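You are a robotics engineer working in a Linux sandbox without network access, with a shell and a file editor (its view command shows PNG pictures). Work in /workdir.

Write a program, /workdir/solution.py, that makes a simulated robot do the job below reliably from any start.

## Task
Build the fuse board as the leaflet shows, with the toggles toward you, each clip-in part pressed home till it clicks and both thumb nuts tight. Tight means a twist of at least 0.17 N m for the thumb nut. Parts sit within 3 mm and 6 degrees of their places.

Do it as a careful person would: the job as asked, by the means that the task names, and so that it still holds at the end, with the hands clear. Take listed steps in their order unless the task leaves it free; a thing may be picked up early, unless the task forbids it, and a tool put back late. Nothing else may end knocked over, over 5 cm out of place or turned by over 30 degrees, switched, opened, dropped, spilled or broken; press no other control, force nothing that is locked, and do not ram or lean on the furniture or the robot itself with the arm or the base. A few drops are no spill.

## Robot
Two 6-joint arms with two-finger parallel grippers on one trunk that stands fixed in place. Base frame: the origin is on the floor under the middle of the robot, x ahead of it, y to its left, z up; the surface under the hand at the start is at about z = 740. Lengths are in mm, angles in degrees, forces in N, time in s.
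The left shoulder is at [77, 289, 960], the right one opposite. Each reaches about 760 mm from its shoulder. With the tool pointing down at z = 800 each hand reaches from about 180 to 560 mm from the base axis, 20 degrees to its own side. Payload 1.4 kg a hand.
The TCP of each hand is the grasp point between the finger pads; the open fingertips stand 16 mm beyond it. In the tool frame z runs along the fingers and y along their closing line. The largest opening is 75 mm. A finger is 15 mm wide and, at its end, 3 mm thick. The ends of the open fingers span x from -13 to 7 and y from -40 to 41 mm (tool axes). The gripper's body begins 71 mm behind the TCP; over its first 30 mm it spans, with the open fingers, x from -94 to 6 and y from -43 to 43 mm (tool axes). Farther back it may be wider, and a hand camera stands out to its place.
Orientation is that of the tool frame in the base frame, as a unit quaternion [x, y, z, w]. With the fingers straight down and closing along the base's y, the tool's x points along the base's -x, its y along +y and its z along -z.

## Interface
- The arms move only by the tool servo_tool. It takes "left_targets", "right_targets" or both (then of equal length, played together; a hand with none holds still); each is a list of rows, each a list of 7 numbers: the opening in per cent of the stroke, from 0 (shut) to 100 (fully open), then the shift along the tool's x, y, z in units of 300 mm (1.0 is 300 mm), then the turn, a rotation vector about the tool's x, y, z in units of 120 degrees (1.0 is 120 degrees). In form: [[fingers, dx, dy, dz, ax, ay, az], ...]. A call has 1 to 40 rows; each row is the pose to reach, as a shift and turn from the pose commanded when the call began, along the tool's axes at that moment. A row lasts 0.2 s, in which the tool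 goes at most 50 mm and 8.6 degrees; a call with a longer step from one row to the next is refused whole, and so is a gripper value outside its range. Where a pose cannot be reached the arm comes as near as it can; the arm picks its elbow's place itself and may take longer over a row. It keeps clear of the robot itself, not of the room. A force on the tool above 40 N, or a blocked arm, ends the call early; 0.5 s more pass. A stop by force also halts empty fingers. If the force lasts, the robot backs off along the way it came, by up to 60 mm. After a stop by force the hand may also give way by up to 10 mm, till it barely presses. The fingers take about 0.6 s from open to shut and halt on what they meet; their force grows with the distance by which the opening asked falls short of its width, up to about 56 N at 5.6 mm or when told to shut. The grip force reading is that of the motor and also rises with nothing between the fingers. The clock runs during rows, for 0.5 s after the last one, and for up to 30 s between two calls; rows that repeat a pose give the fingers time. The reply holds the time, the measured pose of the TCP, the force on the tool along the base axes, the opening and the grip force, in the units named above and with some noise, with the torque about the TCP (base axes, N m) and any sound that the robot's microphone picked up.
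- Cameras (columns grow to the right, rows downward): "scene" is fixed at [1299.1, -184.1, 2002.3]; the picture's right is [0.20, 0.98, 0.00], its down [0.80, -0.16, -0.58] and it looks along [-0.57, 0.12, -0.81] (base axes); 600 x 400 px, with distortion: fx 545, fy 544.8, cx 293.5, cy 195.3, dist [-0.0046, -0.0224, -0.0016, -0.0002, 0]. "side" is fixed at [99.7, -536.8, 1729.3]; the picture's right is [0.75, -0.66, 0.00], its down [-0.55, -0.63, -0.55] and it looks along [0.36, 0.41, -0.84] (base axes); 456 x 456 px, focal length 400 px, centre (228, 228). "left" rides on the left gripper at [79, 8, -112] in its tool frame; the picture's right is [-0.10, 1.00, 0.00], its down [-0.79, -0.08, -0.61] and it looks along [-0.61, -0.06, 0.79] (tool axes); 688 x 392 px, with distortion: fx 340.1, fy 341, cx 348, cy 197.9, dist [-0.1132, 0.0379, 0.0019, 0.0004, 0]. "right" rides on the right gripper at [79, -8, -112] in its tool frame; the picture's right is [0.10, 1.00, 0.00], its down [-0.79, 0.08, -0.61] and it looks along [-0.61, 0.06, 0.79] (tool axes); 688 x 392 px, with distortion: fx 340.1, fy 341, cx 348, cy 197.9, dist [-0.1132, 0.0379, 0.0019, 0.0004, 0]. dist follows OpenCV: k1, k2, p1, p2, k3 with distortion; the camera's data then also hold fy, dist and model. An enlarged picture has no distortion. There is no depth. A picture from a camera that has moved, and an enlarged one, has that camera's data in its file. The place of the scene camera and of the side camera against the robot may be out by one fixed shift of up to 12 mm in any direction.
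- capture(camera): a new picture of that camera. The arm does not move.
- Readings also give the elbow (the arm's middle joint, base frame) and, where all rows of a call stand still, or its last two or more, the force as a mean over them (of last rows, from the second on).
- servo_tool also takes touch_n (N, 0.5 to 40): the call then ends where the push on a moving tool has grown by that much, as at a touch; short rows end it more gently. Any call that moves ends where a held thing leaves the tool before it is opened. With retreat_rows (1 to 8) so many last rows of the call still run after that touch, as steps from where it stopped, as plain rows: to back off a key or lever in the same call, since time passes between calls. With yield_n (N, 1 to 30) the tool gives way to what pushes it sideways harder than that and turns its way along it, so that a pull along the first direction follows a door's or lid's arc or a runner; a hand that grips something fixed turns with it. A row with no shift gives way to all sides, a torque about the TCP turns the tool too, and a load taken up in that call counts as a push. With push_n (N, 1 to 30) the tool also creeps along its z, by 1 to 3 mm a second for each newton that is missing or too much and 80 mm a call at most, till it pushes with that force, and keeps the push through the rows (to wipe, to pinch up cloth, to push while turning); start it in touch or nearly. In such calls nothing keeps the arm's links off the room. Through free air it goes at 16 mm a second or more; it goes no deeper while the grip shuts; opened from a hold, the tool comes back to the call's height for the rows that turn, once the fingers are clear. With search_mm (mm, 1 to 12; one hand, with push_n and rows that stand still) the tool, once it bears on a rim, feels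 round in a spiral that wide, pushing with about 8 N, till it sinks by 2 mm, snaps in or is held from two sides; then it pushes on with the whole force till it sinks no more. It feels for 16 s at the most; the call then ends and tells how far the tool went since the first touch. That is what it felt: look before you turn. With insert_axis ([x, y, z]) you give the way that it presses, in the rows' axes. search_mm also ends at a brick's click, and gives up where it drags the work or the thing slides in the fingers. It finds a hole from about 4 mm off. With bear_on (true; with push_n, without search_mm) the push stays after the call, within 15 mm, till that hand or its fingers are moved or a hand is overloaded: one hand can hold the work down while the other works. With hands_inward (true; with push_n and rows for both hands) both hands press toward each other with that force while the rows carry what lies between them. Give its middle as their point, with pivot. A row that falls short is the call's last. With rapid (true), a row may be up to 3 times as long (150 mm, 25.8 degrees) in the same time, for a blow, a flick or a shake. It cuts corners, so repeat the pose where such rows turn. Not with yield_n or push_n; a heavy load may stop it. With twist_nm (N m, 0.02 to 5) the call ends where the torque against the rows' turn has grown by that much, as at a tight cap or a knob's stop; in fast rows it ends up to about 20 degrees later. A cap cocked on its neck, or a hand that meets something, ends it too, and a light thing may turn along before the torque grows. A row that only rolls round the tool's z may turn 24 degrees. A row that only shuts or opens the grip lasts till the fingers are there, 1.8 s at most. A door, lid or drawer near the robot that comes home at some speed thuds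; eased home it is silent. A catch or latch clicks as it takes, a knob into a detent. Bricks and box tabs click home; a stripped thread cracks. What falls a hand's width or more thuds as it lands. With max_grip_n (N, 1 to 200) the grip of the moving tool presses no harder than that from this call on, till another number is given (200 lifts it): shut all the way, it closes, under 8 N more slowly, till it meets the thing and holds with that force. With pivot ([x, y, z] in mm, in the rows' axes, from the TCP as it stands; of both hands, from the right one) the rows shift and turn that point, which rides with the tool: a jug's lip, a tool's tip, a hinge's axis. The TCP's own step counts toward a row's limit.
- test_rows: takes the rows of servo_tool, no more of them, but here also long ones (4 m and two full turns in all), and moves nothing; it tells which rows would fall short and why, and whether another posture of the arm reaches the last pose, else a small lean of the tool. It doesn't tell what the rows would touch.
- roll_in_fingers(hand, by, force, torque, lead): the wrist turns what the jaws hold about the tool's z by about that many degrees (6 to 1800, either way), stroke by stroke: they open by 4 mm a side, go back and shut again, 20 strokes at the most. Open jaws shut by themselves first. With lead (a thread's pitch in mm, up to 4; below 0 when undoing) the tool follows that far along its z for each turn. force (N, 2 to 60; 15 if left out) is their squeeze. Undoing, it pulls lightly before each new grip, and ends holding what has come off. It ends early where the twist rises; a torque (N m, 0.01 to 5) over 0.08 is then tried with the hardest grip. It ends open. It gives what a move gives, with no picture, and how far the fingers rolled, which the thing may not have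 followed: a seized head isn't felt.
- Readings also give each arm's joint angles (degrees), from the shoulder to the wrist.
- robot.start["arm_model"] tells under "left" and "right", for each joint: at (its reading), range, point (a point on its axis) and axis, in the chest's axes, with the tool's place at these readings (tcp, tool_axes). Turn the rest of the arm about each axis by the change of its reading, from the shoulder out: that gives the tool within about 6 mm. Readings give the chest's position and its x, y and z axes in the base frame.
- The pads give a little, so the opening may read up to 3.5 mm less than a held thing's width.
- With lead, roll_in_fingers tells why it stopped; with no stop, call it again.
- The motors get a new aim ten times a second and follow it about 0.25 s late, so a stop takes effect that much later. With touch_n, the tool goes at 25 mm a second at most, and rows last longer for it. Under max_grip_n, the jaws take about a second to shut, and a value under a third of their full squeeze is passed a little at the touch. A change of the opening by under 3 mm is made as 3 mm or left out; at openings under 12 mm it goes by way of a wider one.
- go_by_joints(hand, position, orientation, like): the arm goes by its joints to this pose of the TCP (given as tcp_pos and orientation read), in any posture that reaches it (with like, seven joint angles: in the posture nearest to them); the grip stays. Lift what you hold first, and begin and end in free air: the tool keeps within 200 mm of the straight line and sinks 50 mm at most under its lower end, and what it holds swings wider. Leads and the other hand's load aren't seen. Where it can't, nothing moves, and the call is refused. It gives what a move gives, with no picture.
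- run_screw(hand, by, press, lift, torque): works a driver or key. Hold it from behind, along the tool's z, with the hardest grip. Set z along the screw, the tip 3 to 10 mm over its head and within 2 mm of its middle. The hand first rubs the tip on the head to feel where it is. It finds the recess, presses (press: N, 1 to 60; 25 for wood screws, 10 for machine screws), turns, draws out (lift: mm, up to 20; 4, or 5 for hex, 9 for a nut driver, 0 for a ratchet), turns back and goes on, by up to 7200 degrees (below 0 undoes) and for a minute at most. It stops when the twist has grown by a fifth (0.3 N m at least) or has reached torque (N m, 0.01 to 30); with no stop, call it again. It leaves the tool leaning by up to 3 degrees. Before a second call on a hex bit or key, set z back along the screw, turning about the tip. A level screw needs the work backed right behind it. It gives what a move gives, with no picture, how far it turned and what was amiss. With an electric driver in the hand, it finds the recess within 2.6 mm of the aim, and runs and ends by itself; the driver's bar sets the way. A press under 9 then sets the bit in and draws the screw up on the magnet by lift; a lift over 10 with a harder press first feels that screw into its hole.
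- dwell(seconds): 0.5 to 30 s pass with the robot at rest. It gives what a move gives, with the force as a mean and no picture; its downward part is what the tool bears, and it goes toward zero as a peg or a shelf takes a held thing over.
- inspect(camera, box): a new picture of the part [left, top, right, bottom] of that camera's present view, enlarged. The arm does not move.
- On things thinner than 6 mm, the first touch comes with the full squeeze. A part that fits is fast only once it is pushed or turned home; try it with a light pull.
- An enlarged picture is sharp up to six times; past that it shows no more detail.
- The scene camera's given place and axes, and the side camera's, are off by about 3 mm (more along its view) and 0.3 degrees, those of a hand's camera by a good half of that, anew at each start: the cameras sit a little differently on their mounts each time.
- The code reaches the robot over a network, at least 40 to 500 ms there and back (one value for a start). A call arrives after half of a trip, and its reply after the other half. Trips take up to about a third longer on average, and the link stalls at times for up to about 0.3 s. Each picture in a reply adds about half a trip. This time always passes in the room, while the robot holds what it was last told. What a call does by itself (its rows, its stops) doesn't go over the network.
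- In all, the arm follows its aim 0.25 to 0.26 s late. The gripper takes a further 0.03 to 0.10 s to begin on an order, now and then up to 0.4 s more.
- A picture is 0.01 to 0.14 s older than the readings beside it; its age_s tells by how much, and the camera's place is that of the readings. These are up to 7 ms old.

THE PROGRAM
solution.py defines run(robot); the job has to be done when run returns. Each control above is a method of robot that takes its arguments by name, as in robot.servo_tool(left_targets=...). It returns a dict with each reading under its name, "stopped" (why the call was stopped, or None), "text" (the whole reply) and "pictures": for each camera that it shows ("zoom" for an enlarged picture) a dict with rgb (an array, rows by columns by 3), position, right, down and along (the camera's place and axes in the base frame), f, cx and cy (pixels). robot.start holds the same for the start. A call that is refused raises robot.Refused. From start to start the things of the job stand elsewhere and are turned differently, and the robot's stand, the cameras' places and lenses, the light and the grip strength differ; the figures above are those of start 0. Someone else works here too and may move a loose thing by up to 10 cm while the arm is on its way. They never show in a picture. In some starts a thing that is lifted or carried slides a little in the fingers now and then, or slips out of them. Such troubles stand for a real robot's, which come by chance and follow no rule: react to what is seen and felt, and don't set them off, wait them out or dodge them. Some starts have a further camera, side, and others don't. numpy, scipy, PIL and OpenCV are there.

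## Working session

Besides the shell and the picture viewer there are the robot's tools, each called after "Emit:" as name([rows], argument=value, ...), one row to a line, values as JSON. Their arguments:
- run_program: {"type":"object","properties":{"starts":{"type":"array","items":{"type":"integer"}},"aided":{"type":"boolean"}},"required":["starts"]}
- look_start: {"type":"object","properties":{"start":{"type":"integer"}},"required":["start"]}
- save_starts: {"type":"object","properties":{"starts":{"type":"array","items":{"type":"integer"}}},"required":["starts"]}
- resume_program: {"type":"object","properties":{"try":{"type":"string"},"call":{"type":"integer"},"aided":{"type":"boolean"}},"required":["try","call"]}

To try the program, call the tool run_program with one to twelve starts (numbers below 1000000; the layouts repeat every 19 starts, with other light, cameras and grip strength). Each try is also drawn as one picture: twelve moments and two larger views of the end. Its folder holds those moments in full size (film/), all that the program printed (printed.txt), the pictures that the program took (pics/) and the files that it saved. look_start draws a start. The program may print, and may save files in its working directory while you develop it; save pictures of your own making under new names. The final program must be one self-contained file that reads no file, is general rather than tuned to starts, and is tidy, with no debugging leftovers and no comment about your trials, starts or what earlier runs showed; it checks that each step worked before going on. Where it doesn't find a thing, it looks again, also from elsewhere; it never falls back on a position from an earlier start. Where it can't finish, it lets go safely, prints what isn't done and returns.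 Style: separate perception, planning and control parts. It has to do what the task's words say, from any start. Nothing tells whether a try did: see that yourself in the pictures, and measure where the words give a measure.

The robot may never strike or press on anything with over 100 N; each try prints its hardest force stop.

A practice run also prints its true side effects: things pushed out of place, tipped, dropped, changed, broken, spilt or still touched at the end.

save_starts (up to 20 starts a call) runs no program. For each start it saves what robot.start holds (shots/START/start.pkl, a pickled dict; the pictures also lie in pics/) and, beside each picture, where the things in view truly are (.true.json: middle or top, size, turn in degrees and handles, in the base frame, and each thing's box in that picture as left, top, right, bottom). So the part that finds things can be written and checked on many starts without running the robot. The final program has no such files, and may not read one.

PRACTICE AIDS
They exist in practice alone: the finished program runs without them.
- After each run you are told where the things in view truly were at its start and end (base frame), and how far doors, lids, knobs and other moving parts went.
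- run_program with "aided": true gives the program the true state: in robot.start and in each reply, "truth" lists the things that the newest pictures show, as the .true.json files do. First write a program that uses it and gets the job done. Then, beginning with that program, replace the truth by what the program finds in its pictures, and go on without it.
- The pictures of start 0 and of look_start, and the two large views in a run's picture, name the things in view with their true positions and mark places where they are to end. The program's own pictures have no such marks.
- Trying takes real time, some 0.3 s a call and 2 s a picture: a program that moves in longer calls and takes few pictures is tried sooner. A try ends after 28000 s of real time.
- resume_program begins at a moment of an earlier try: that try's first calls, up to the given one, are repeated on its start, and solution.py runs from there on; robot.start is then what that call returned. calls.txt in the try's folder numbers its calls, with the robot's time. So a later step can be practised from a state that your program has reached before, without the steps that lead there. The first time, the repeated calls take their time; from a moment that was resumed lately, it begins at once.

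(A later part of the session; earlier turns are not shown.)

Emit:
run_program(starts=[242,252,267,268,269,270,271,272,273,274,275,276])

```text
start 242: the program ran to its end; ended at 3267 s after 1535 calls; force stops 0; side effects: none; picture: runs/066_start242/film.png
truly, at the start (base frame, mm): fuse board hood middle [671.0, 312.0, 772.0], turned -10.0 degrees; red toggle main switch middle [580.0, -283.0, 758.0], turned -88.0 degrees; blue toggle safety switch middle [420.0, -555.0, 758.0], turned -53.0 degrees; green toggle breaker middle [502.0, -398.0, 776.0], turned -97.0 degrees; orange toggle breaker middle [521.0, -212.0, 776.0], turned -89.0 degrees; black toggle breaker middle [484.0, -441.0, 776.0], turned -93.0 degrees; black toggle breaker middle [604.0, -434.0, 776.0], turned -100.0 degrees; purple toggle breaker middle [470.0, -290.0, 776.0], turned -117.0 degrees; yellow toggle breaker middle [577.0, -492.0, 776.0], turned -85.0 degrees; end stop middle [301.0, -432.0, 745.0], turned 59.0 degrees; end stop middle [317.0, -139.0, 745.0], turned -136.0 degrees; blue terminal bar middle [803.0, -370.0, 747.0], turned 140.0 degrees; green terminal bar middle [387.0, -292.0, 747.0], turned -95.0 degrees; cable grommet middle [399.0, 303.0, 752.0], turned 0.0 degrees; cable grommet middle [436.0, 412.0, 752.0], turned -1.0 degrees; cable grommet middle [274.0, 302.0, 752.0], turned 154.0 degrees
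truly, at the end (base frame, mm): fuse board hood middle [485.0, -50.0, 789.0], turned -90.0 degrees; red toggle main switch middle [485.0, 22.0, 796.0], turned -90.0 degrees; blue toggle safety switch middle [485.0, -14.0, 796.0], turned -90.0 degrees; green toggle breaker middle [485.0, -41.0, 796.0], turned -90.0 degrees; orange toggle breaker middle [485.0, -59.0, 796.0], turned -90.0 degrees; black toggle breaker middle [485.0, -77.0, 795.0], turned -90.0 degrees; black toggle breaker middle [485.0, -95.0, 796.0], turned -90.0 degrees; purple toggle breaker middle [485.0, -113.0, 796.0], turned -90.0 degrees; yellow toggle breaker middle [485.0, -131.0, 796.0], turned -90.0 degrees; end stop middle [485.0, -146.0, 777.0], turned -90.0 degrees; end stop middle [485.0, 46.0, 777.0], turned 90.0 degrees; blue terminal bar middle [413.0, -4.0, 769.0], turned 90.0 degrees; green terminal bar middle [413.0, -100.0, 769.0], turned 90.0 degrees; cable grommet middle [553.0, 10.0, 770.0], turned -43.0 degrees; cable grommet middle [553.0, -110.0, 770.0], turned 153.0 degrees; thumb nut middle [421.0, 62.0, 815.0], turned -36.0 degrees
Trying again: the yellow breaker has slipped from the fingers.
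Trying again: the thumb nut does not get tight.
Trying again: the thumb nut was not between the fingers.
Trying again: the clear cover does not sit in the fingers as it should.
The hood is seen 0.5 mm and 0.2 degrees from its place.
The thumb nut is seen 0.4 mm and 0.2 degrees from its place.
The thumb nut is seen 0.2 mm and 0.0 degrees from its place.
The fuse board is built.

start 252: the program ran to its end; ended at 3150 s after 1513 calls; force stops 0; side effects: none; picture: runs/066_start252/film.png
truly, at the start (base frame, mm): fuse board hood middle [652.0, 335.0, 772.0], turned -97.0 degrees; red toggle main switch middle [543.0, -540.0, 758.0], turned -48.0 degrees; blue toggle safety switch middle [589.0, -262.0, 758.0], turned -120.0 degrees; green toggle breaker middle [364.0, -321.0, 776.0], turned -58.0 degrees; orange toggle breaker middle [459.0, -235.0, 776.0], turned -81.0 degrees; black toggle breaker middle [487.0, -407.0, 776.0], turned -73.0 degrees; black toggle breaker middle [634.0, -366.0, 776.0], turned -71.0 degrees; purple toggle breaker middle [472.0, -322.0, 776.0], turned -79.0 degrees; yellow toggle breaker middle [601.0, -442.0, 776.0], turned -108.0 degrees; end stop middle [632.0, -1.0, 745.0], turned 153.0 degrees; end stop middle [637.0, -82.0, 745.0], turned 44.0 degrees; blue terminal bar middle [290.0, -112.0, 747.0], turned -49.0 degrees; green terminal bar middle [286.0, -208.0, 747.0], turned -26.0 degrees; cable grommet middle [266.0, 355.0, 752.0], turned -30.0 degrees; cable grommet middle [508.0, 186.0, 752.0], turned -79.0 degrees; cable grommet middle [351.0, 163.0, 752.0], turned -94.0 degrees
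truly, at the end (base frame, mm): fuse board hood middle [485.0, 0.0, 789.0], turned 90.0 degrees; red toggle main switch middle [485.0, 72.0, 796.0], turned -90.0 degrees; blue toggle safety switch middle [485.0, 36.0, 796.0], turned -90.0 degrees; green toggle breaker middle [485.0, 9.0, 796.0], turned -90.0 degrees; orange toggle breaker middle [485.0, -9.0, 796.0], turned -90.0 degrees; black toggle breaker middle [485.0, -27.0, 796.0], turned -90.0 degrees; black toggle breaker middle [485.0, -45.0, 796.0], turned -90.0 degrees; purple toggle breaker middle [485.0, -63.0, 796.0], turned -90.0 degrees; yellow toggle breaker middle [485.0, -81.0, 796.0], turned -90.0 degrees; end stop middle [485.0, 96.0, 777.0], turned -90.0 degrees; end stop middle [485.0, -95.0, 777.0], turned -90.0 degrees; blue terminal bar middle [413.0, 46.0, 769.0], turned 90.0 degrees; green terminal bar middle [413.0, -50.0, 769.0], turned 90.0 degrees; cable grommet middle [553.0, -60.0, 770.0], turned -97.0 degrees; cable grommet middle [553.0, 0.0, 770.0], turned -99.0 degrees; thumb nut middle [421.0, 112.0, 815.0], turned 81.0 degrees
Trying again: the grommet is not where it was.
Trying again: the black breaker does not sit in the fingers as it should.
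Trying again: the black breaker does not sit in the fingers as it should.
Trying again: the black breaker lies otherwise than was thought.
Trying again: the black breaker has slipped from the fingers.
Trying again: the end stop is not where it was.
The hood is seen 0.3 mm and 0.2 degrees from its place.
The thumb nut is seen 0.6 mm and 0.1 degrees from its place.
The thumb nut is seen 0.5 mm and 0.1 degrees from its place.
The fuse board is built.

start 267: the program ran to its end; ended at 3308 s after 1572 calls; force stops 0; side effects: none; picture: runs/066_start267/film.png
truly, at the start (base frame, mm): fuse board hood middle [686.0, 351.0, 772.0], turned -112.0 degrees; red toggle main switch middle [397.0, -534.0, 758.0], turned 87.0 degrees; blue toggle safety switch middle [514.0, -578.0, 758.0], turned -135.0 degrees; green toggle breaker middle [477.0, -399.0, 776.0], turned -72.0 degrees; orange toggle breaker middle [572.0, -317.0, 776.0], turned -119.0 degrees; black toggle breaker middle [426.0, -461.0, 776.0], turned -100.0 degrees; black toggle breaker middle [609.0, -413.0, 776.0], turned -111.0 degrees; purple toggle breaker middle [440.0, -245.0, 776.0], turned -107.0 degrees; yellow toggle breaker middle [632.0, -518.0, 776.0], turned -55.0 degrees; end stop middle [635.0, -241.0, 745.0], turned -54.0 degrees; end stop middle [622.0, -26.0, 745.0], turned 179.0 degrees; blue terminal bar middle [299.0, -307.0, 747.0], turned -153.0 degrees; green terminal bar middle [379.0, -340.0, 747.0], turned -96.0 degrees; cable grommet middle [338.0, 9.0, 752.0], turned -111.0 degrees; cable grommet middle [525.0, 131.0, 752.0], turned -124.0 degrees; cable grommet middle [306.0, 327.0, 752.0], turned 102.0 degrees
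truly, at the end (base frame, mm): fuse board hood middle [486.0, -49.0, 789.0], turned 90.0 degrees; red toggle main switch middle [485.0, 22.0, 796.0], turned -90.0 degrees; blue toggle safety switch middle [485.0, -14.0, 796.0], turned -90.0 degrees; green toggle breaker middle [485.0, -41.0, 796.0], turned -90.0 degrees; orange toggle breaker middle [485.0, -59.0, 796.0], turned -90.0 degrees; black toggle breaker middle [485.0, -77.0, 796.0], turned -90.0 degrees; black toggle breaker middle [485.0, -95.0, 795.0], turned -90.0 degrees; purple toggle breaker middle [485.0, -113.0, 795.0], turned -90.0 degrees; yellow toggle breaker middle [485.0, -131.0, 796.0], turned -90.0 degrees; end stop middle [485.0, -146.0, 777.0], turned -90.0 degrees; end stop middle [485.0, 46.0, 777.0], turned 90.0 degrees; blue terminal bar middle [413.0, -4.0, 769.0], turned -90.0 degrees; cable grommet middle [553.0, 10.0, 770.0], turned -62.0 degrees; cable grommet middle [553.0, -50.0, 770.0], turned 142.0 degrees; cable grommet middle [553.0, -110.0, 770.0], turned -100.0 degrees; thumb nut middle [421.0, 62.0, 815.0], turned 152.0 degrees
Trying again: the red main switch lies otherwise than was thought.
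Trying again: the orange breaker has slipped from the fingers.
Trying again: the end stop is not where it was.
Trying again: the hood did not go down.
Trying again: the right hand does not get to the part.
The hood is seen 0.3 mm and 0.2 degrees from its place.
The thumb nut is seen 1.1 mm and 0.1 degrees from its place.
The thumb nut is seen 0.6 mm and 0.3 degrees from its place.
The fuse board is built.

start 268: the program ran to its end; ended at 3920 s after 1763 calls; force stops 1, the hardest at 40 N; side effects: none; picture: runs/066_start268/film.png
truly, at the start (base frame, mm): fuse board hood middle [706.0, 386.0, 772.0], turned 97.0 degrees; red toggle main switch middle [652.0, 97.0, 758.0], turned 155.0 degrees; blue toggle safety switch middle [484.0, -471.0, 758.0], turned 4.0 degrees; green toggle breaker middle [486.0, -312.0, 776.0], turned -80.0 degrees; orange toggle breaker middle [592.0, -176.0, 776.0], turned -83.0 degrees; black toggle breaker middle [468.0, -362.0, 776.0], turned -85.0 degrees; black toggle breaker middle [726.0, -294.0, 776.0], turned -86.0 degrees; purple toggle breaker middle [492.0, -271.0, 776.0], turned -92.0 degrees; yellow toggle breaker middle [653.0, -414.0, 776.0], turned -79.0 degrees; end stop middle [678.0, -143.0, 745.0], turned -32.0 degrees; end stop middle [280.0, 26.0, 745.0], turned -43.0 degrees; blue terminal bar middle [374.0, -199.0, 747.0], turned 30.0 degrees; green terminal bar middle [261.0, -153.0, 747.0], turned 94.0 degrees; cable grommet middle [375.0, 491.0, 752.0], turned -135.0 degrees; cable grommet middle [395.0, 226.0, 752.0], turned -20.0 degrees; cable grommet middle [335.0, 109.0, 752.0], turned 86.0 degrees
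truly, at the end (base frame, mm): fuse board hood middle [485.0, 51.0, 789.0], turned 90.0 degrees; red toggle main switch middle [485.0, 122.0, 796.0], turned -90.0 degrees; blue toggle safety switch middle [485.0, 86.0, 796.0], turned -90.0 degrees; green toggle breaker middle [485.0, 59.0, 796.0], turned -90.0 degrees; orange toggle breaker middle [485.0, 41.0, 796.0], turned -90.0 degrees; black toggle breaker middle [485.0, 5.0, 796.0], turned -90.0 degrees; black toggle breaker middle [485.0, 23.0, 796.0], turned -90.0 degrees; purple toggle breaker middle [485.0, -13.0, 796.0], turned -90.0 degrees; yellow toggle breaker middle [485.0, -31.0, 796.0], turned -90.0 degrees; end stop middle [485.0, -45.0, 777.0], turned -90.0 degrees; end stop middle [485.0, 146.0, 777.0], turned -90.0 degrees; blue terminal bar middle [413.0, 96.0, 769.0], turned 90.0 degrees; green terminal bar middle [413.0, 0.0, 769.0], turned -90.0 degrees; cable grommet middle [553.0, 50.0, 770.0], turned 127.0 degrees; thumb nut middle [549.0, -62.0, 815.0], turned -31.0 degrees; thumb nut middle [421.0, 162.0, 815.0], turned 176.0 degrees
Trying again: the green terminal bar has slipped from the fingers.
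Trying again: stopped in row 3 (left hand): the force on the tool passed its limit at 40 N (the readings are from after the stop); the commanded pose is now the measured one.
Trying again: the green terminal bar has slipped from the fingers.
Trying again: the green terminal bar did not click.
Trying again: the end stop was not between the fingers.
Trying again: the end stop is not where it was.
Trying again: the red main switch has slipped from the fingers.
Trying again: the red main switch has slipped from the fingers.
Trying again: the red main switch has slipped from the fingers.
Trying again: the black breaker has slipped from the fingers.
Trying again: the black breaker has slipped from the fingers.
Trying again: the hood has slipped from the fingers.
The thumb nut is seen 0.4 mm and 0.3 degrees from its place.
The thumb nut is seen 0.6 mm and 0.2 degrees from its place.
The hood is seen 0.2 mm and 0.1 degrees from its place.
The fuse board is built.

start 269: the program did not end by itself; ended at 1893 s after 857 calls; force stops 0; side effects: none; picture: runs/066_start269/film.png
truly, at the start (base frame, mm): fuse board hood middle [667.0, 325.0, 772.0], turned -90.0 degrees; red toggle main switch middle [776.0, -394.0, 758.0], turned 87.0 degrees; blue toggle safety switch middle [343.0, -337.0, 758.0], turned 36.0 degrees; green toggle breaker middle [466.0, -349.0, 776.0], turned -111.0 degrees; orange toggle breaker middle [546.0, -256.0, 776.0], turned -98.0 degrees; black toggle breaker middle [569.0, -346.0, 776.0], turned -85.0 degrees; black toggle breaker middle [670.0, -294.0, 776.0], turned -96.0 degrees; purple toggle breaker middle [426.0, -254.0, 776.0], turned -88.0 degrees; yellow toggle breaker middle [671.0, -418.0, 776.0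], turned -59.0 degrees; end stop middle [407.0, -187.0, 745.0], turned 137.0 degrees; end stop middle [338.0, -80.0, 745.0], turned -32.0 degrees; blue terminal bar middle [558.0, -191.0, 747.0], turned 41.0 degrees; green terminal bar middle [351.0, -438.0, 747.0], turned -12.0 degrees; cable grommet middle [328.0, 17.0, 752.0], turned 27.0 degrees; cable grommet middle [374.0, 121.0, 752.0], turned -37.0 degrees; cable grommet middle [696.0, 119.0, 752.0], turned -158.0 degrees
truly, at the end (base frame, mm): fuse board hood middle [667.0, 325.0, 772.0], turned -90.0 degrees; red toggle main switch middle [535.0, 72.0, 796.0], turned -90.0 degrees; blue toggle safety switch middle [535.0, 36.0, 796.0], turned -90.0 degrees; green toggle breaker middle [535.0, 9.0, 796.0], turned -90.0 degrees; orange toggle breaker middle [535.0, -9.0, 796.0], turned -90.0 degrees; black toggle breaker middle [535.0, -45.0, 796.0], turned -90.0 degrees; black toggle breaker middle [535.0, -27.0, 796.0], turned -90.0 degrees; purple toggle breaker middle [535.0, -63.0, 796.0], turned -90.0 degrees; yellow toggle breaker middle [429.0, -552.0, 749.0], turned 62.0 degrees; end stop middle [535.0, 96.0, 777.0], turned 90.0 degrees; end stop middle [338.0, -80.0, 745.0], turned -32.0 degrees; blue terminal bar middle [463.0, 46.0, 769.0], turned 90.0 degrees; green terminal bar middle [463.0, -50.0, 769.0], turned 90.0 degrees; cable grommet middle [603.0, 60.0, 770.0], turned 27.0 degrees; cable grommet middle [603.0, 0.0, 770.0], turned -24.0 degrees; cable grommet middle [603.0, -60.0, 770.0], turned 42.0 degrees
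Trying again: the green terminal bar is not where it was.
Trying again: the green terminal bar has slipped from the fingers.
Trying again: the end stop does not sit in the fingers as it should.
Trying again: the yellow breaker has slipped from the fingers.

start 270: the program ran to its end; ended at 2831 s after 1302 calls; force stops 0; side effects: none; picture: runs/066_start270/film.png
truly, at the start (base frame, mm): fuse board hood middle [749.0, 315.0, 772.0], turned 33.0 degrees; red toggle main switch middle [641.0, -168.0, 758.0], turned 17.0 degrees; blue toggle safety switch middle [656.0, -294.0, 776.0], turned -61.0 degrees; green toggle breaker middle [370.0, -322.0, 776.0], turned -86.0 degrees; orange toggle breaker middle [518.0, -306.0, 776.0], turned -87.0 degrees; black toggle breaker middle [460.0, -485.0, 776.0], turned -95.0 degrees; black toggle breaker middle [491.0, -410.0, 776.0], turned -60.0 degrees; purple toggle breaker middle [481.0, -348.0, 776.0], turned -90.0 degrees; yellow toggle breaker middle [724.0, -485.0, 776.0], turned -123.0 degrees; end stop middle [318.0, -55.0, 745.0], turned 178.0 degrees; end stop middle [624.0, -52.0, 745.0], turned 48.0 degrees; blue terminal bar middle [296.0, -142.0, 747.0], turned -12.0 degrees; green terminal bar middle [316.0, -429.0, 747.0], turned -92.0 degrees; cable grommet middle [289.0, 126.0, 752.0], turned -5.0 degrees; cable grommet middle [516.0, 171.0, 752.0], turned 49.0 degrees; cable grommet middle [444.0, 123.0, 752.0], turned -22.0 degrees
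truly, at the end (base frame, mm): fuse board hood middle [486.0, -49.0, 789.0], turned -90.0 degrees; red toggle main switch middle [485.0, 22.0, 796.0], turned -90.0 degrees; blue toggle safety switch middle [485.0, -14.0, 796.0], turned -90.0 degrees; green toggle breaker middle [485.0, -41.0, 796.0], turned -90.0 degrees; orange toggle breaker middle [485.0, -59.0, 796.0], turned -90.0 degrees; black toggle breaker middle [485.0, -77.0, 796.0], turned -90.0 degrees; black toggle breaker middle [485.0, -95.0, 796.0], turned -90.0 degrees; purple toggle breaker middle [485.0, -113.0, 796.0], turned -90.0 degrees; yellow toggle breaker middle [485.0, -131.0, 796.0], turned -90.0 degrees; end stop middle [485.0, 46.0, 777.0], turned 90.0 degrees; end stop middle [485.0, -146.0, 777.0], turned -90.0 degrees; blue terminal bar middle [413.0, -4.0, 769.0], turned 90.0 degrees; green terminal bar middle [413.0, -100.0, 769.0], turned 90.0 degrees; cable grommet middle [553.0, -50.0, 770.0], turned -29.0 degrees; thumb nut middle [549.0, -162.0, 815.0], turned -26.0 degrees; thumb nut middle [421.0, 62.0, 815.0], turned -156.0 degrees
Trying again: the grommet is not where it was.
Trying again: the yellow breaker does not sit in the fingers as it should.
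Trying again: the yellow breaker does not sit in the fingers as it should.
The hood is seen 0.4 mm and 0.2 degrees from its place.
The thumb nut is seen 1.1 mm and 0.3 degrees from its place.
The thumb nut is seen 0.7 mm and 0.2 degrees from its place.
The fuse board is built.

start 271: the program ran to its end; ended at 2772 s after 1339 calls; force stops 0; side effects: none; picture: runs/066_start271/film.png
truly, at the start (base frame, mm): fuse board hood middle [653.0, 335.0, 772.0], turned -97.0 degrees; red toggle main switch middle [543.0, -541.0, 758.0], turned -48.0 degrees; blue toggle safety switch middle [589.0, -262.0, 758.0], turned -120.0 degrees; green toggle breaker middle [364.0, -321.0, 776.0], turned -58.0 degrees; orange toggle breaker middle [459.0, -236.0, 776.0], turned -81.0 degrees; black toggle breaker middle [487.0, -407.0, 776.0], turned -73.0 degrees; black toggle breaker middle [634.0, -366.0, 776.0], turned -71.0 degrees; purple toggle breaker middle [471.0, -322.0, 776.0], turned -79.0 degrees; yellow toggle breaker middle [601.0, -442.0, 776.0], turned -108.0 degrees; end stop middle [632.0, -1.0, 745.0], turned 153.0 degrees; end stop middle [637.0, -82.0, 745.0], turned 44.0 degrees; blue terminal bar middle [290.0, -112.0, 747.0], turned -49.0 degrees; green terminal bar middle [286.0, -208.0, 747.0], turned -26.0 degrees; cable grommet middle [266.0, 355.0, 752.0], turned -30.0 degrees; cable grommet middle [508.0, 186.0, 752.0], turned -79.0 degrees; cable grommet middle [351.0, 163.0, 752.0], turned -94.0 degrees
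truly, at the end (base frame, mm): fuse board hood middle [485.0, 0.0, 789.0], turned 90.0 degrees; red toggle main switch middle [485.0, 72.0, 796.0], turned -90.0 degrees; blue toggle safety switch middle [485.0, 36.0, 796.0], turned -90.0 degrees; green toggle breaker middle [485.0, 9.0, 796.0], turned -90.0 degrees; orange toggle breaker middle [485.0, -9.0, 796.0], turned -90.0 degrees; black toggle breaker middle [485.0, -27.0, 796.0], turned -90.0 degrees; black toggle breaker middle [485.0, -45.0, 796.0], turned -90.0 degrees; purple toggle breaker middle [485.0, -63.0, 796.0], turned -90.0 degrees; yellow toggle breaker middle [485.0, -81.0, 796.0], turned -90.0 degrees; end stop middle [485.0, 96.0, 777.0], turned 90.0 degrees; blue terminal bar middle [413.0, 46.0, 769.0], turned 90.0 degrees; green terminal bar middle [413.0, -50.0, 769.0], turned 90.0 degrees; cable grommet middle [553.0, -60.0, 770.0], turned -90.0 degrees; cable grommet middle [553.0, 0.0, 770.0], turned -89.0 degrees; cable grommet middle [553.0, 60.0, 770.0], turned -65.0 degrees; thumb nut middle [421.0, 112.0, 815.0], turned 96.0 degrees
Trying again: the hood is not where it was.
The thumb nut is seen 0.4 mm and 0.2 degrees from its place.
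The thumb nut is seen 0.8 mm and 0.1 degrees from its place.
The hood is seen 0.1 mm and 0.1 degrees from its place.
The fuse board is built.

start 272: the program ran to its end; ended at 2583 s after 1230 calls; force stops 0; side effects: none; picture: runs/066_start272/film.png
truly, at the start (base frame, mm): fuse board hood middle [738.0, 322.0, 772.0], turned 174.0 degrees; red toggle main switch middle [587.0, -271.0, 758.0], turned -33.0 degrees; blue toggle safety switch middle [665.0, -117.0, 758.0], turned -14.0 degrees; green toggle breaker middle [439.0, -341.0, 776.0], turned -89.0 degrees; orange toggle breaker middle [450.0, -232.0, 776.0], turned -110.0 degrees; black toggle breaker middle [365.0, -411.0, 776.0], turned -73.0 degrees; black toggle breaker middle [473.0, -390.0, 776.0], turned -87.0 degrees; purple toggle breaker middle [475.0, -305.0, 776.0], turned -89.0 degrees; yellow toggle breaker middle [680.0, -440.0, 776.0], turned -79.0 degrees; end stop middle [619.0, -370.0, 745.0], turned -95.0 degrees; end stop middle [270.0, -80.0, 745.0], turned 100.0 degrees; blue terminal bar middle [282.0, -333.0, 747.0], turned -25.0 degrees; green terminal bar middle [519.0, -174.0, 747.0], turned -167.0 degrees; cable grommet middle [650.0, 57.0, 752.0], turned -19.0 degrees; cable grommet middle [658.0, 162.0, 752.0], turned 144.0 degrees; cable grommet middle [284.0, 235.0, 752.0], turned 142.0 degrees
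truly, at the end (base frame, mm): fuse board hood middle [484.0, 1.0, 789.0], turned 90.0 degrees; red toggle main switch middle [485.0, 72.0, 796.0], turned -90.0 degrees; blue toggle safety switch middle [485.0, 36.0, 796.0], turned -90.0 degrees; green toggle breaker middle [485.0, 9.0, 796.0], turned -90.0 degrees; orange toggle breaker middle [485.0, -9.0, 796.0], turned -90.0 degrees; black toggle breaker middle [485.0, -27.0, 796.0], turned -90.0 degrees; black toggle breaker middle [485.0, -45.0, 796.0], turned -90.0 degrees; purple toggle breaker middle [485.0, -63.0, 796.0], turned -90.0 degrees; yellow toggle breaker middle [485.0, -81.0, 796.0], turned -90.0 degrees; end stop middle [485.0, -95.0, 777.0], turned -90.0 degrees; end stop middle [485.0, 96.0, 777.0], turned 90.0 degrees; blue terminal bar middle [413.0, 46.0, 769.0], turned 90.0 degrees; cable grommet middle [553.0, -60.0, 770.0], turned -39.0 degrees; cable grommet middle [553.0, 0.0, 770.0], turned 79.0 degrees; cable grommet middle [553.0, 60.0, 770.0], turned -180.0 degrees; thumb nut middle [549.0, -112.0, 815.0], turned -53.0 degrees
Trying again: the red main switch does not sit in the fingers as it should.
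Trying again: the yellow breaker does not sit in the fingers as it should.
Trying again: the thumb nut is not where it was.
The hood is seen 0.2 mm and 0.2 degrees from its place.
The thumb nut is seen 0.5 mm and 0.2 degrees from its place.
The thumb nut is seen 0.4 mm and 0.1 degrees from its place.
The fuse board is built.

start 273: the program ran to its end; ended at 2971 s after 1448 calls; force stops 0; side effects: none; picture: runs/066_start273/film.png
truly, at the start (base frame, mm): fuse board hood middle [774.0, 390.0, 772.0], turned -105.0 degrees; red toggle main switch middle [377.0, 34.0, 776.0], turned 142.0 degrees; blue toggle safety switch middle [650.0, -202.0, 758.0], turned 125.0 degrees; green toggle breaker middle [541.0, -288.0, 776.0], turned -87.0 degrees; orange toggle breaker middle [489.0, -150.0, 776.0], turned -105.0 degrees; black toggle breaker middle [499.0, -352.0, 776.0], turned -98.0 degrees; black toggle breaker middle [653.0, -336.0, 776.0], turned -81.0 degrees; purple toggle breaker middle [458.0, -201.0, 776.0], turned -100.0 degrees; yellow toggle breaker middle [720.0, -418.0, 776.0], turned -74.0 degrees; end stop middle [419.0, -270.0, 745.0], turned -91.0 degrees; end stop middle [721.0, -31.0, 745.0], turned 151.0 degrees; blue terminal bar middle [255.0, -187.0, 747.0], turned 124.0 degrees; green terminal bar middle [271.0, -381.0, 747.0], turned 71.0 degrees; cable grommet middle [336.0, 257.0, 752.0], turned 137.0 degrees; cable grommet middle [425.0, 366.0, 752.0], turned 44.0 degrees; cable grommet middle [584.0, 530.0, 752.0], turned -144.0 degrees
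truly, at the end (base frame, mm): fuse board hood middle [535.0, 51.0, 789.0], turned 90.0 degrees; red toggle main switch middle [535.0, 122.0, 796.0], turned -89.0 degrees; blue toggle safety switch middle [535.0, 86.0, 796.0], turned -90.0 degrees; green toggle breaker middle [535.0, 59.0, 796.0], turned -90.0 degrees; orange toggle breaker middle [535.0, 41.0, 796.0], turned -90.0 degrees; black toggle breaker middle [535.0, 23.0, 796.0], turned -90.0 degrees; black toggle breaker middle [535.0, 5.0, 796.0], turned -90.0 degrees; purple toggle breaker middle [535.0, -13.0, 796.0], turned -90.0 degrees; yellow toggle breaker middle [535.0, -31.0, 796.0], turned -90.0 degrees; end stop middle [535.0, -45.0, 777.0], turned -90.0 degrees; end stop middle [535.0, 146.0, 777.0], turned 90.0 degrees; blue terminal bar middle [463.0, 96.0, 769.0], turned -90.0 degrees; green terminal bar middle [463.0, 0.0, 769.0], turned 90.0 degrees; cable grommet middle [603.0, -10.0, 771.0], turned 147.0 degrees; cable grommet middle [603.0, 110.0, 770.0], turned -12.0 degrees; cable grommet middle [603.0, 50.0, 770.0], turned 158.0 degrees
Trying again: the red main switch has slipped from the fingers.
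Trying again: the hood has slipped from the fingers.
The thumb nut is seen 0.5 mm and 0.4 degrees from its place.
The thumb nut is seen 0.4 mm and 0.3 degrees from its place.
The hood is seen 0.5 mm and 0.1 degrees from its place.
Not done: a clip has come undone.

start 274: the program ran to its end; ended at 3769 s after 1522 calls; force stops 0; side effects: none; picture: runs/066_start274/film.png
truly, at the start (base frame, mm): fuse board hood middle [652.0, 327.0, 772.0], turned -1.0 degrees; red toggle main switch middle [465.0, -506.0, 758.0], turned 31.0 degrees; blue toggle safety switch middle [665.0, -63.0, 758.0], turned -51.0 degrees; green toggle breaker middle [396.0, -361.0, 776.0], turned -75.0 degrees; orange toggle breaker middle [449.0, -265.0, 776.0], turned -91.0 degrees; black toggle breaker middle [409.0, -417.0, 776.0], turned -83.0 degrees; black toggle breaker middle [542.0, -411.0, 776.0], turned -89.0 degrees; purple toggle breaker middle [582.0, -184.0, 776.0], turned -70.0 degrees; yellow toggle breaker middle [637.0, -457.0, 776.0], turned -95.0 degrees; end stop middle [311.0, -130.0, 745.0], turned 28.0 degrees; end stop middle [658.0, 78.0, 745.0], turned -82.0 degrees; blue terminal bar middle [678.0, -180.0, 747.0], turned 64.0 degrees; green terminal bar middle [534.0, -292.0, 747.0], turned -92.0 degrees; cable grommet middle [275.0, 441.0, 752.0], turned 49.0 degrees; cable grommet middle [235.0, 382.0, 752.0], turned 122.0 degrees; cable grommet middle [374.0, 366.0, 752.0], turned -137.0 degrees
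truly, at the end (base frame, mm): fuse board hood middle [485.0, 1.0, 789.0], turned -90.0 degrees; red toggle main switch middle [485.0, 72.0, 796.0], turned -90.0 degrees; blue toggle safety switch middle [485.0, 36.0, 796.0], turned -90.0 degrees; green toggle breaker middle [485.0, 9.0, 796.0], turned -90.0 degrees; orange toggle breaker middle [485.0, -9.0, 796.0], turned -90.0 degrees; black toggle breaker middle [485.0, -27.0, 796.0], turned -90.0 degrees; black toggle breaker middle [485.0, -45.0, 796.0], turned -90.0 degrees; purple toggle breaker middle [485.0, -63.0, 796.0], turned -90.0 degrees; yellow toggle breaker middle [485.0, -81.0, 796.0], turned -90.0 degrees; end stop middle [485.0, 96.0, 777.0], turned 90.0 degrees; end stop middle [485.0, -95.0, 777.0], turned -90.0 degrees; blue terminal bar middle [413.0, 46.0, 769.0], turned -90.0 degrees; green terminal bar middle [413.0, -50.0, 769.0], turned 91.0 degrees; cable grommet middle [553.0, 0.0, 770.0], turned -50.0 degrees; cable grommet middle [553.0, -60.0, 770.0], turned 66.0 degrees; cable grommet middle [553.0, 60.0, 770.0], turned -174.0 degrees
Trying again: the end stop is not where it was.
Trying again: the black breaker did not click.
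Trying again: the end stop does not sit in the fingers as it should.
Trying again: the end stop is not where it was.
The hood is seen 0.1 mm and 0.2 degrees from its place.
The thumb nut is seen 0.6 mm and 0.0 degrees from its place.
The thumb nut is seen 0.7 mm and 0.3 degrees from its place.
The fuse board is built.

start 275: the program ran to its end; ended at 3859 s after 1787 calls; force stops 1, the hardest at 40 N; side effects: none; picture: runs/066_start275/film.png
truly, at the start (base frame, mm): fuse board hood middle [767.0, 414.0, 772.0], turned 86.0 degrees; red toggle main switch middle [797.0, -389.0, 758.0], turned -46.0 degrees; blue toggle safety switch middle [422.0, -165.0, 758.0], turned 156.0 degrees; green toggle breaker middle [495.0, -314.0, 776.0], turned -88.0 degrees; orange toggle breaker middle [546.0, -200.0, 776.0], turned -114.0 degrees; black toggle breaker middle [533.0, -385.0, 776.0], turned -80.0 degrees; black toggle breaker middle [669.0, -276.0, 776.0], turned -77.0 degrees; purple toggle breaker middle [502.0, -279.0, 776.0], turned -89.0 degrees; yellow toggle breaker middle [663.0, -403.0, 776.0], turned -96.0 degrees; end stop middle [684.0, -206.0, 745.0], turned 171.0 degrees; end stop middle [290.0, -90.0, 745.0], turned -156.0 degrees; blue terminal bar middle [323.0, 44.0, 747.0], turned 68.0 degrees; green terminal bar middle [400.0, -332.0, 747.0], turned -60.0 degrees; cable grommet middle [317.0, 353.0, 752.0], turned 129.0 degrees; cable grommet middle [254.0, 242.0, 752.0], turned 130.0 degrees; cable grommet middle [680.0, 76.0, 752.0], turned 49.0 degrees
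truly, at the end (base frame, mm): fuse board hood middle [534.0, 50.0, 789.0], turned -90.0 degrees; red toggle main switch middle [535.0, 122.0, 796.0], turned -90.0 degrees; blue toggle safety switch middle [535.0, 86.0, 796.0], turned -90.0 degrees; green toggle breaker middle [535.0, 59.0, 796.0], turned -90.0 degrees; orange toggle breaker middle [535.0, 41.0, 796.0], turned -90.0 degrees; black toggle breaker middle [535.0, 23.0, 796.0], turned -90.0 degrees; black toggle breaker middle [535.0, 5.0, 796.0], turned -90.0 degrees; purple toggle breaker middle [535.0, -13.0, 796.0], turned -90.0 degrees; yellow toggle breaker middle [535.0, -31.0, 796.0], turned -90.0 degrees; end stop middle [535.0, -45.0, 777.0], turned 90.0 degrees; end stop middle [535.0, 146.0, 777.0], turned 90.0 degrees; blue terminal bar middle [463.0, 96.0, 769.0], turned -90.0 degrees; cable grommet middle [603.0, 110.0, 770.0], turned 83.0 degrees; cable grommet middle [603.0, 50.0, 770.0], turned -152.0 degrees; cable grommet middle [603.0, -10.0, 770.0], turned -81.0 degrees; thumb nut middle [599.0, -62.0, 815.0], turned -171.0 degrees
Trying again: the grommet did not follow the fingers.
Trying again: the blue terminal bar is not where it was.
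Trying again: the grommet did not click.
Trying again: the grommet did not click.
Trying again: the red main switch is nowhere to be seen.
Trying again: stopped in row 11 (right hand): the force on the tool passed its limit at 40 N (the readings are from after the stop); the commanded pose is now the measured one.
Trying again: the end stop does not sit in the fingers as it should.
Trying again: the end stop does not sit in the fingers as it should.
Trying again: stopped in row 6 (left hand): the arm was blocked (hand on something outside); the commanded pose is now the measured one.
Trying again: the fingers did not close on the thumb nut.
The thumb nut is seen 0.3 mm and 0.5 degrees from its place.
The thumb nut is seen 0.7 mm and 0.2 degrees from its place.
The hood is seen 0.6 mm and 0.2 degrees from its place.
The fuse board is built.

start 276: the program ran to its end; ended at 2739 s after 1370 calls; force stops 0; side effects: none; picture: runs/066_start276/film.png
truly, at the start (base frame, mm): fuse board hood middle [732.0, 245.0, 772.0], turned 132.0 degrees; red toggle main switch middle [671.0, -318.0, 758.0], turned -27.0 degrees; blue toggle safety switch middle [736.0, -559.0, 758.0], turned 67.0 degrees; green toggle breaker middle [371.0, -462.0, 776.0], turned -55.0 degrees; orange toggle breaker middle [358.0, -365.0, 776.0], turned -89.0 degrees; black toggle breaker middle [453.0, -527.0, 776.0], turned -86.0 degrees; black toggle breaker middle [502.0, -468.0, 776.0], turned -105.0 degrees; purple toggle breaker middle [455.0, -326.0, 776.0], turned -97.0 degrees; yellow toggle breaker middle [619.0, -548.0, 776.0], turned -78.0 degrees; end stop middle [635.0, -204.0, 745.0], turned 71.0 degrees; end stop middle [595.0, -436.0, 745.0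], turned 76.0 degrees; blue terminal bar middle [305.0, -131.0, 747.0], turned -171.0 degrees; green terminal bar middle [310.0, -547.0, 747.0], turned 13.0 degrees; cable grommet middle [628.0, -32.0, 752.0], turned -1.0 degrees; cable grommet middle [249.0, -61.0, 752.0], turned -88.0 degrees; cable grommet middle [474.0, 179.0, 752.0], turned -150.0 degrees
truly, at the end (base frame, mm): fuse board hood middle [484.0, -100.0, 789.0], turned 90.0 degrees; red toggle main switch middle [485.0, -28.0, 796.0], turned -90.0 degrees; blue toggle safety switch middle [485.0, -64.0, 796.0], turned -90.0 degrees; green toggle breaker middle [485.0, -91.0, 796.0], turned -90.0 degrees; orange toggle breaker middle [485.0, -109.0, 796.0], turned -90.0 degrees; black toggle breaker middle [485.0, -145.0, 796.0], turned -90.0 degrees; black toggle breaker middle [485.0, -127.0, 796.0], turned -90.0 degrees; purple toggle breaker middle [485.0, -163.0, 796.0], turned -90.0 degrees; yellow toggle breaker middle [485.0, -181.0, 796.0], turned -90.0 degrees; end stop middle [485.0, -196.0, 777.0], turned -90.0 degrees; end stop middle [485.0, -4.0, 777.0], turned 90.0 degrees; green terminal bar middle [413.0, -150.0, 769.0], turned 91.0 degrees; cable grommet middle [553.0, -100.0, 770.0], turned -70.0 degrees; cable grommet middle [553.0, -160.0, 770.0], turned 161.0 degrees; thumb nut middle [549.0, -212.0, 815.0], turned -112.0 degrees; thumb nut middle [421.0, 12.0, 815.0], turned -120.0 degrees
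Trying again: the red main switch does not sit in the fingers as it should.
Trying again: the yellow breaker has slipped from the fingers.
Trying again: the end stop is not where it was.
The hood is seen 0.4 mm and 0.4 degrees from its place.
The thumb nut is seen 0.4 mm and 0.4 degrees from its place.
The thumb nut is seen 0.3 mm and 0.3 degrees from its place.
The fuse board is built.
```

```bash
cd /workdir; tail -12 runs/066_start269/calls.txt; cat runs/066_start269/printed.txt | tail -5; ls runs/066_start269 | head; python3 - <<'E'
import os
for r in ('066_start269','066_start273'):
    d='/workdir/runs/%s/pics'%r
    fs=sorted([f for f in os.listdir(d) if f.endswith('.png')],key=lambda f:int(f.split('_')[0]))
    import time
    print(r,len(fs),[(f,time.strftime('%H:%M:%S',time.gmtime(os.path.getmtime(d+'/'+f)))) for f in fs[-8:]])
E
ls -l --time-style=full-iso runs/066_start2*/printed.txt | cut -c25-; free -m; nproc; cat /sys/fs/cgroup/memory.max /sys/fs/cgroup/memory.events 2>/dev/null
```

```text
845 1872.3 s go_by_joints
846 1874.2 s servo_tool
847 1877.2 s servo_tool
848 1879.9 s servo_tool
849 1880.2 s capture
850 1885.2 s servo_tool
851 1886.8 s servo_tool
852 1887.2 s capture
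853 1891.4 s servo_tool
854 1891.7 s capture
855 1892.1 s inspect
856 1892.6 s inspect
Trying again: the green terminal bar is not where it was.
Trying again: the green terminal bar has slipped from the fingers.
Trying again: the end stop does not sit in the fingers as it should.
Trying again: the yellow breaker has slipped from the fingers.
calls.txt
film
film.png
pics
printed.txt
solution.py
066_start269 235 [('889_right.png', '00:00:00'), ('890_zoom.png', '00:00:00'), ('906_right.png', '00:00:00'), ('916_right.png', '00:00:00'), ('919_right.png', '00:00:00'), ('921_right.png', '00:00:00'), ('922_zoom.png', '00:00:00'), ('923_zoom.png', '00:00:00')]
066_start273 323 [('1491_zoom.png', '00:00:00'), ('1492_zoom.png', '00:00:00'), ('1497_left.png', '00:00:00'), ('1498_left.png', '00:00:00'), ('1499_zoom.png', '00:00:00'), ('1500_zoom.png', '00:00:00'), ('1512_left.png', '00:00:00'), ('1517_right.png', '00:00:00')]
  443 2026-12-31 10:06:32.723136848 +0000 runs/066_start242/printed.txt
  573 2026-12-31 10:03:07.964342127 +0000 runs/066_start252/printed.txt
  476 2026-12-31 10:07:30.721150841 +0000 runs/066_start267/printed.txt
 1037 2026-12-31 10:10:38.609959332 +0000 runs/066_start268/printed.txt
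  257 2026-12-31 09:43:38.937139972 +0000 runs/066_start269/printed.txt
  400 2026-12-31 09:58:57.752332982 +0000 runs/066_start270/printed.txt
  247 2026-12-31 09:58:16.877986052 +0000 runs/066_start271/printed.txt
  403 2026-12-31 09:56:25.235092787 +0000 runs/066_start272/printed.txt
  329 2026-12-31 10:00:23.550312112 +0000 runs/066_start273/printed.txt
  415 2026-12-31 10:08:55.621334830 +0000 runs/066_start274/printed.txt
  963 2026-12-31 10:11:17.927777898 +0000 runs/066_start275/printed.txt
  390 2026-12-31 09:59:11.972333502 +0000 runs/066_start276/printed.txt
               total        used        free      shared  buff/cache   available
Mem:            3984         349        3675          13         166        3635
Swap:              0           0           0
2
```

View /workdir/runs/066_start273/film.png

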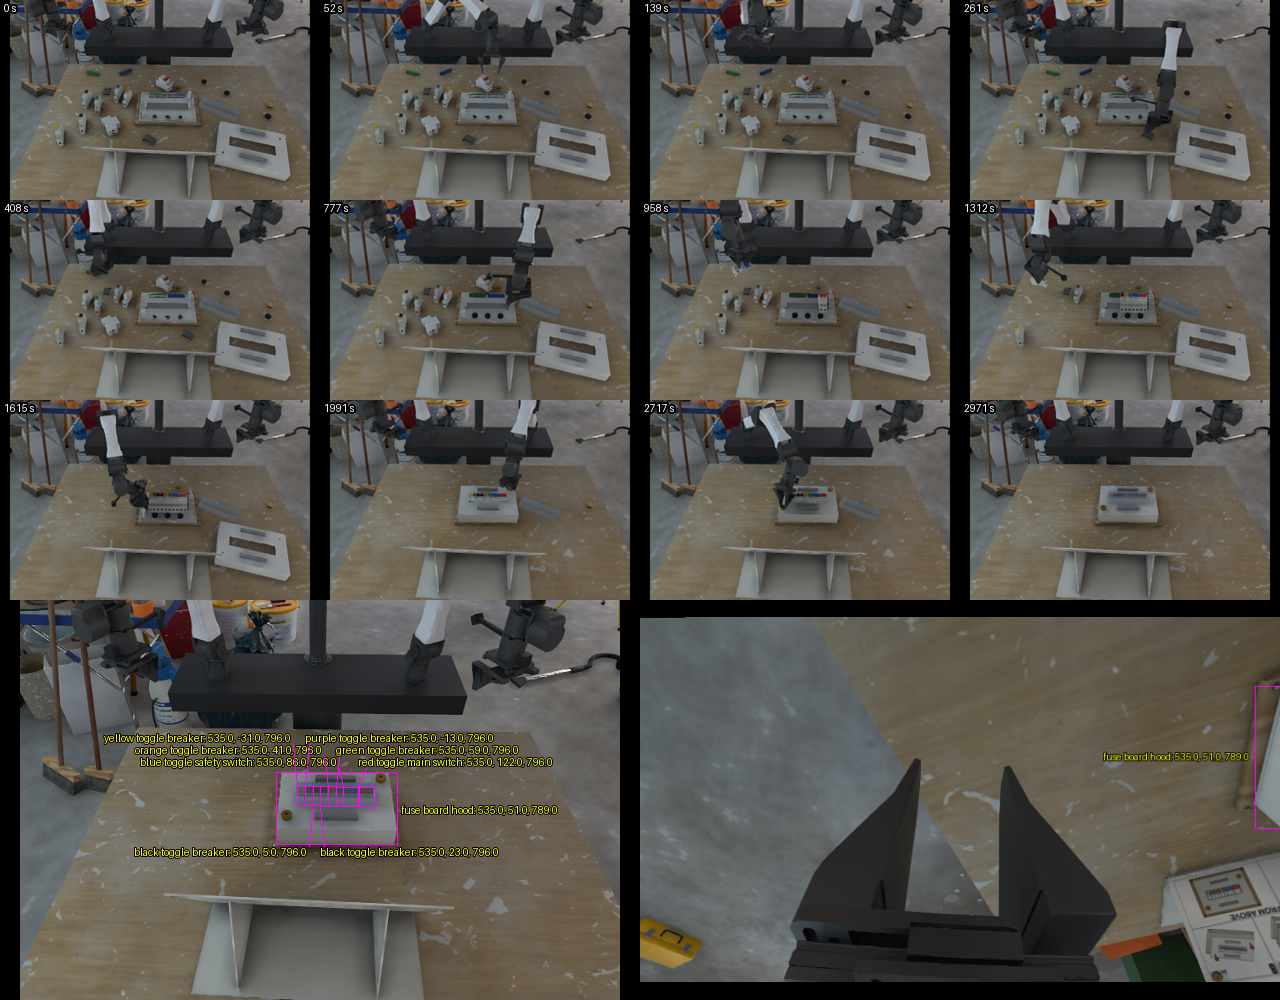

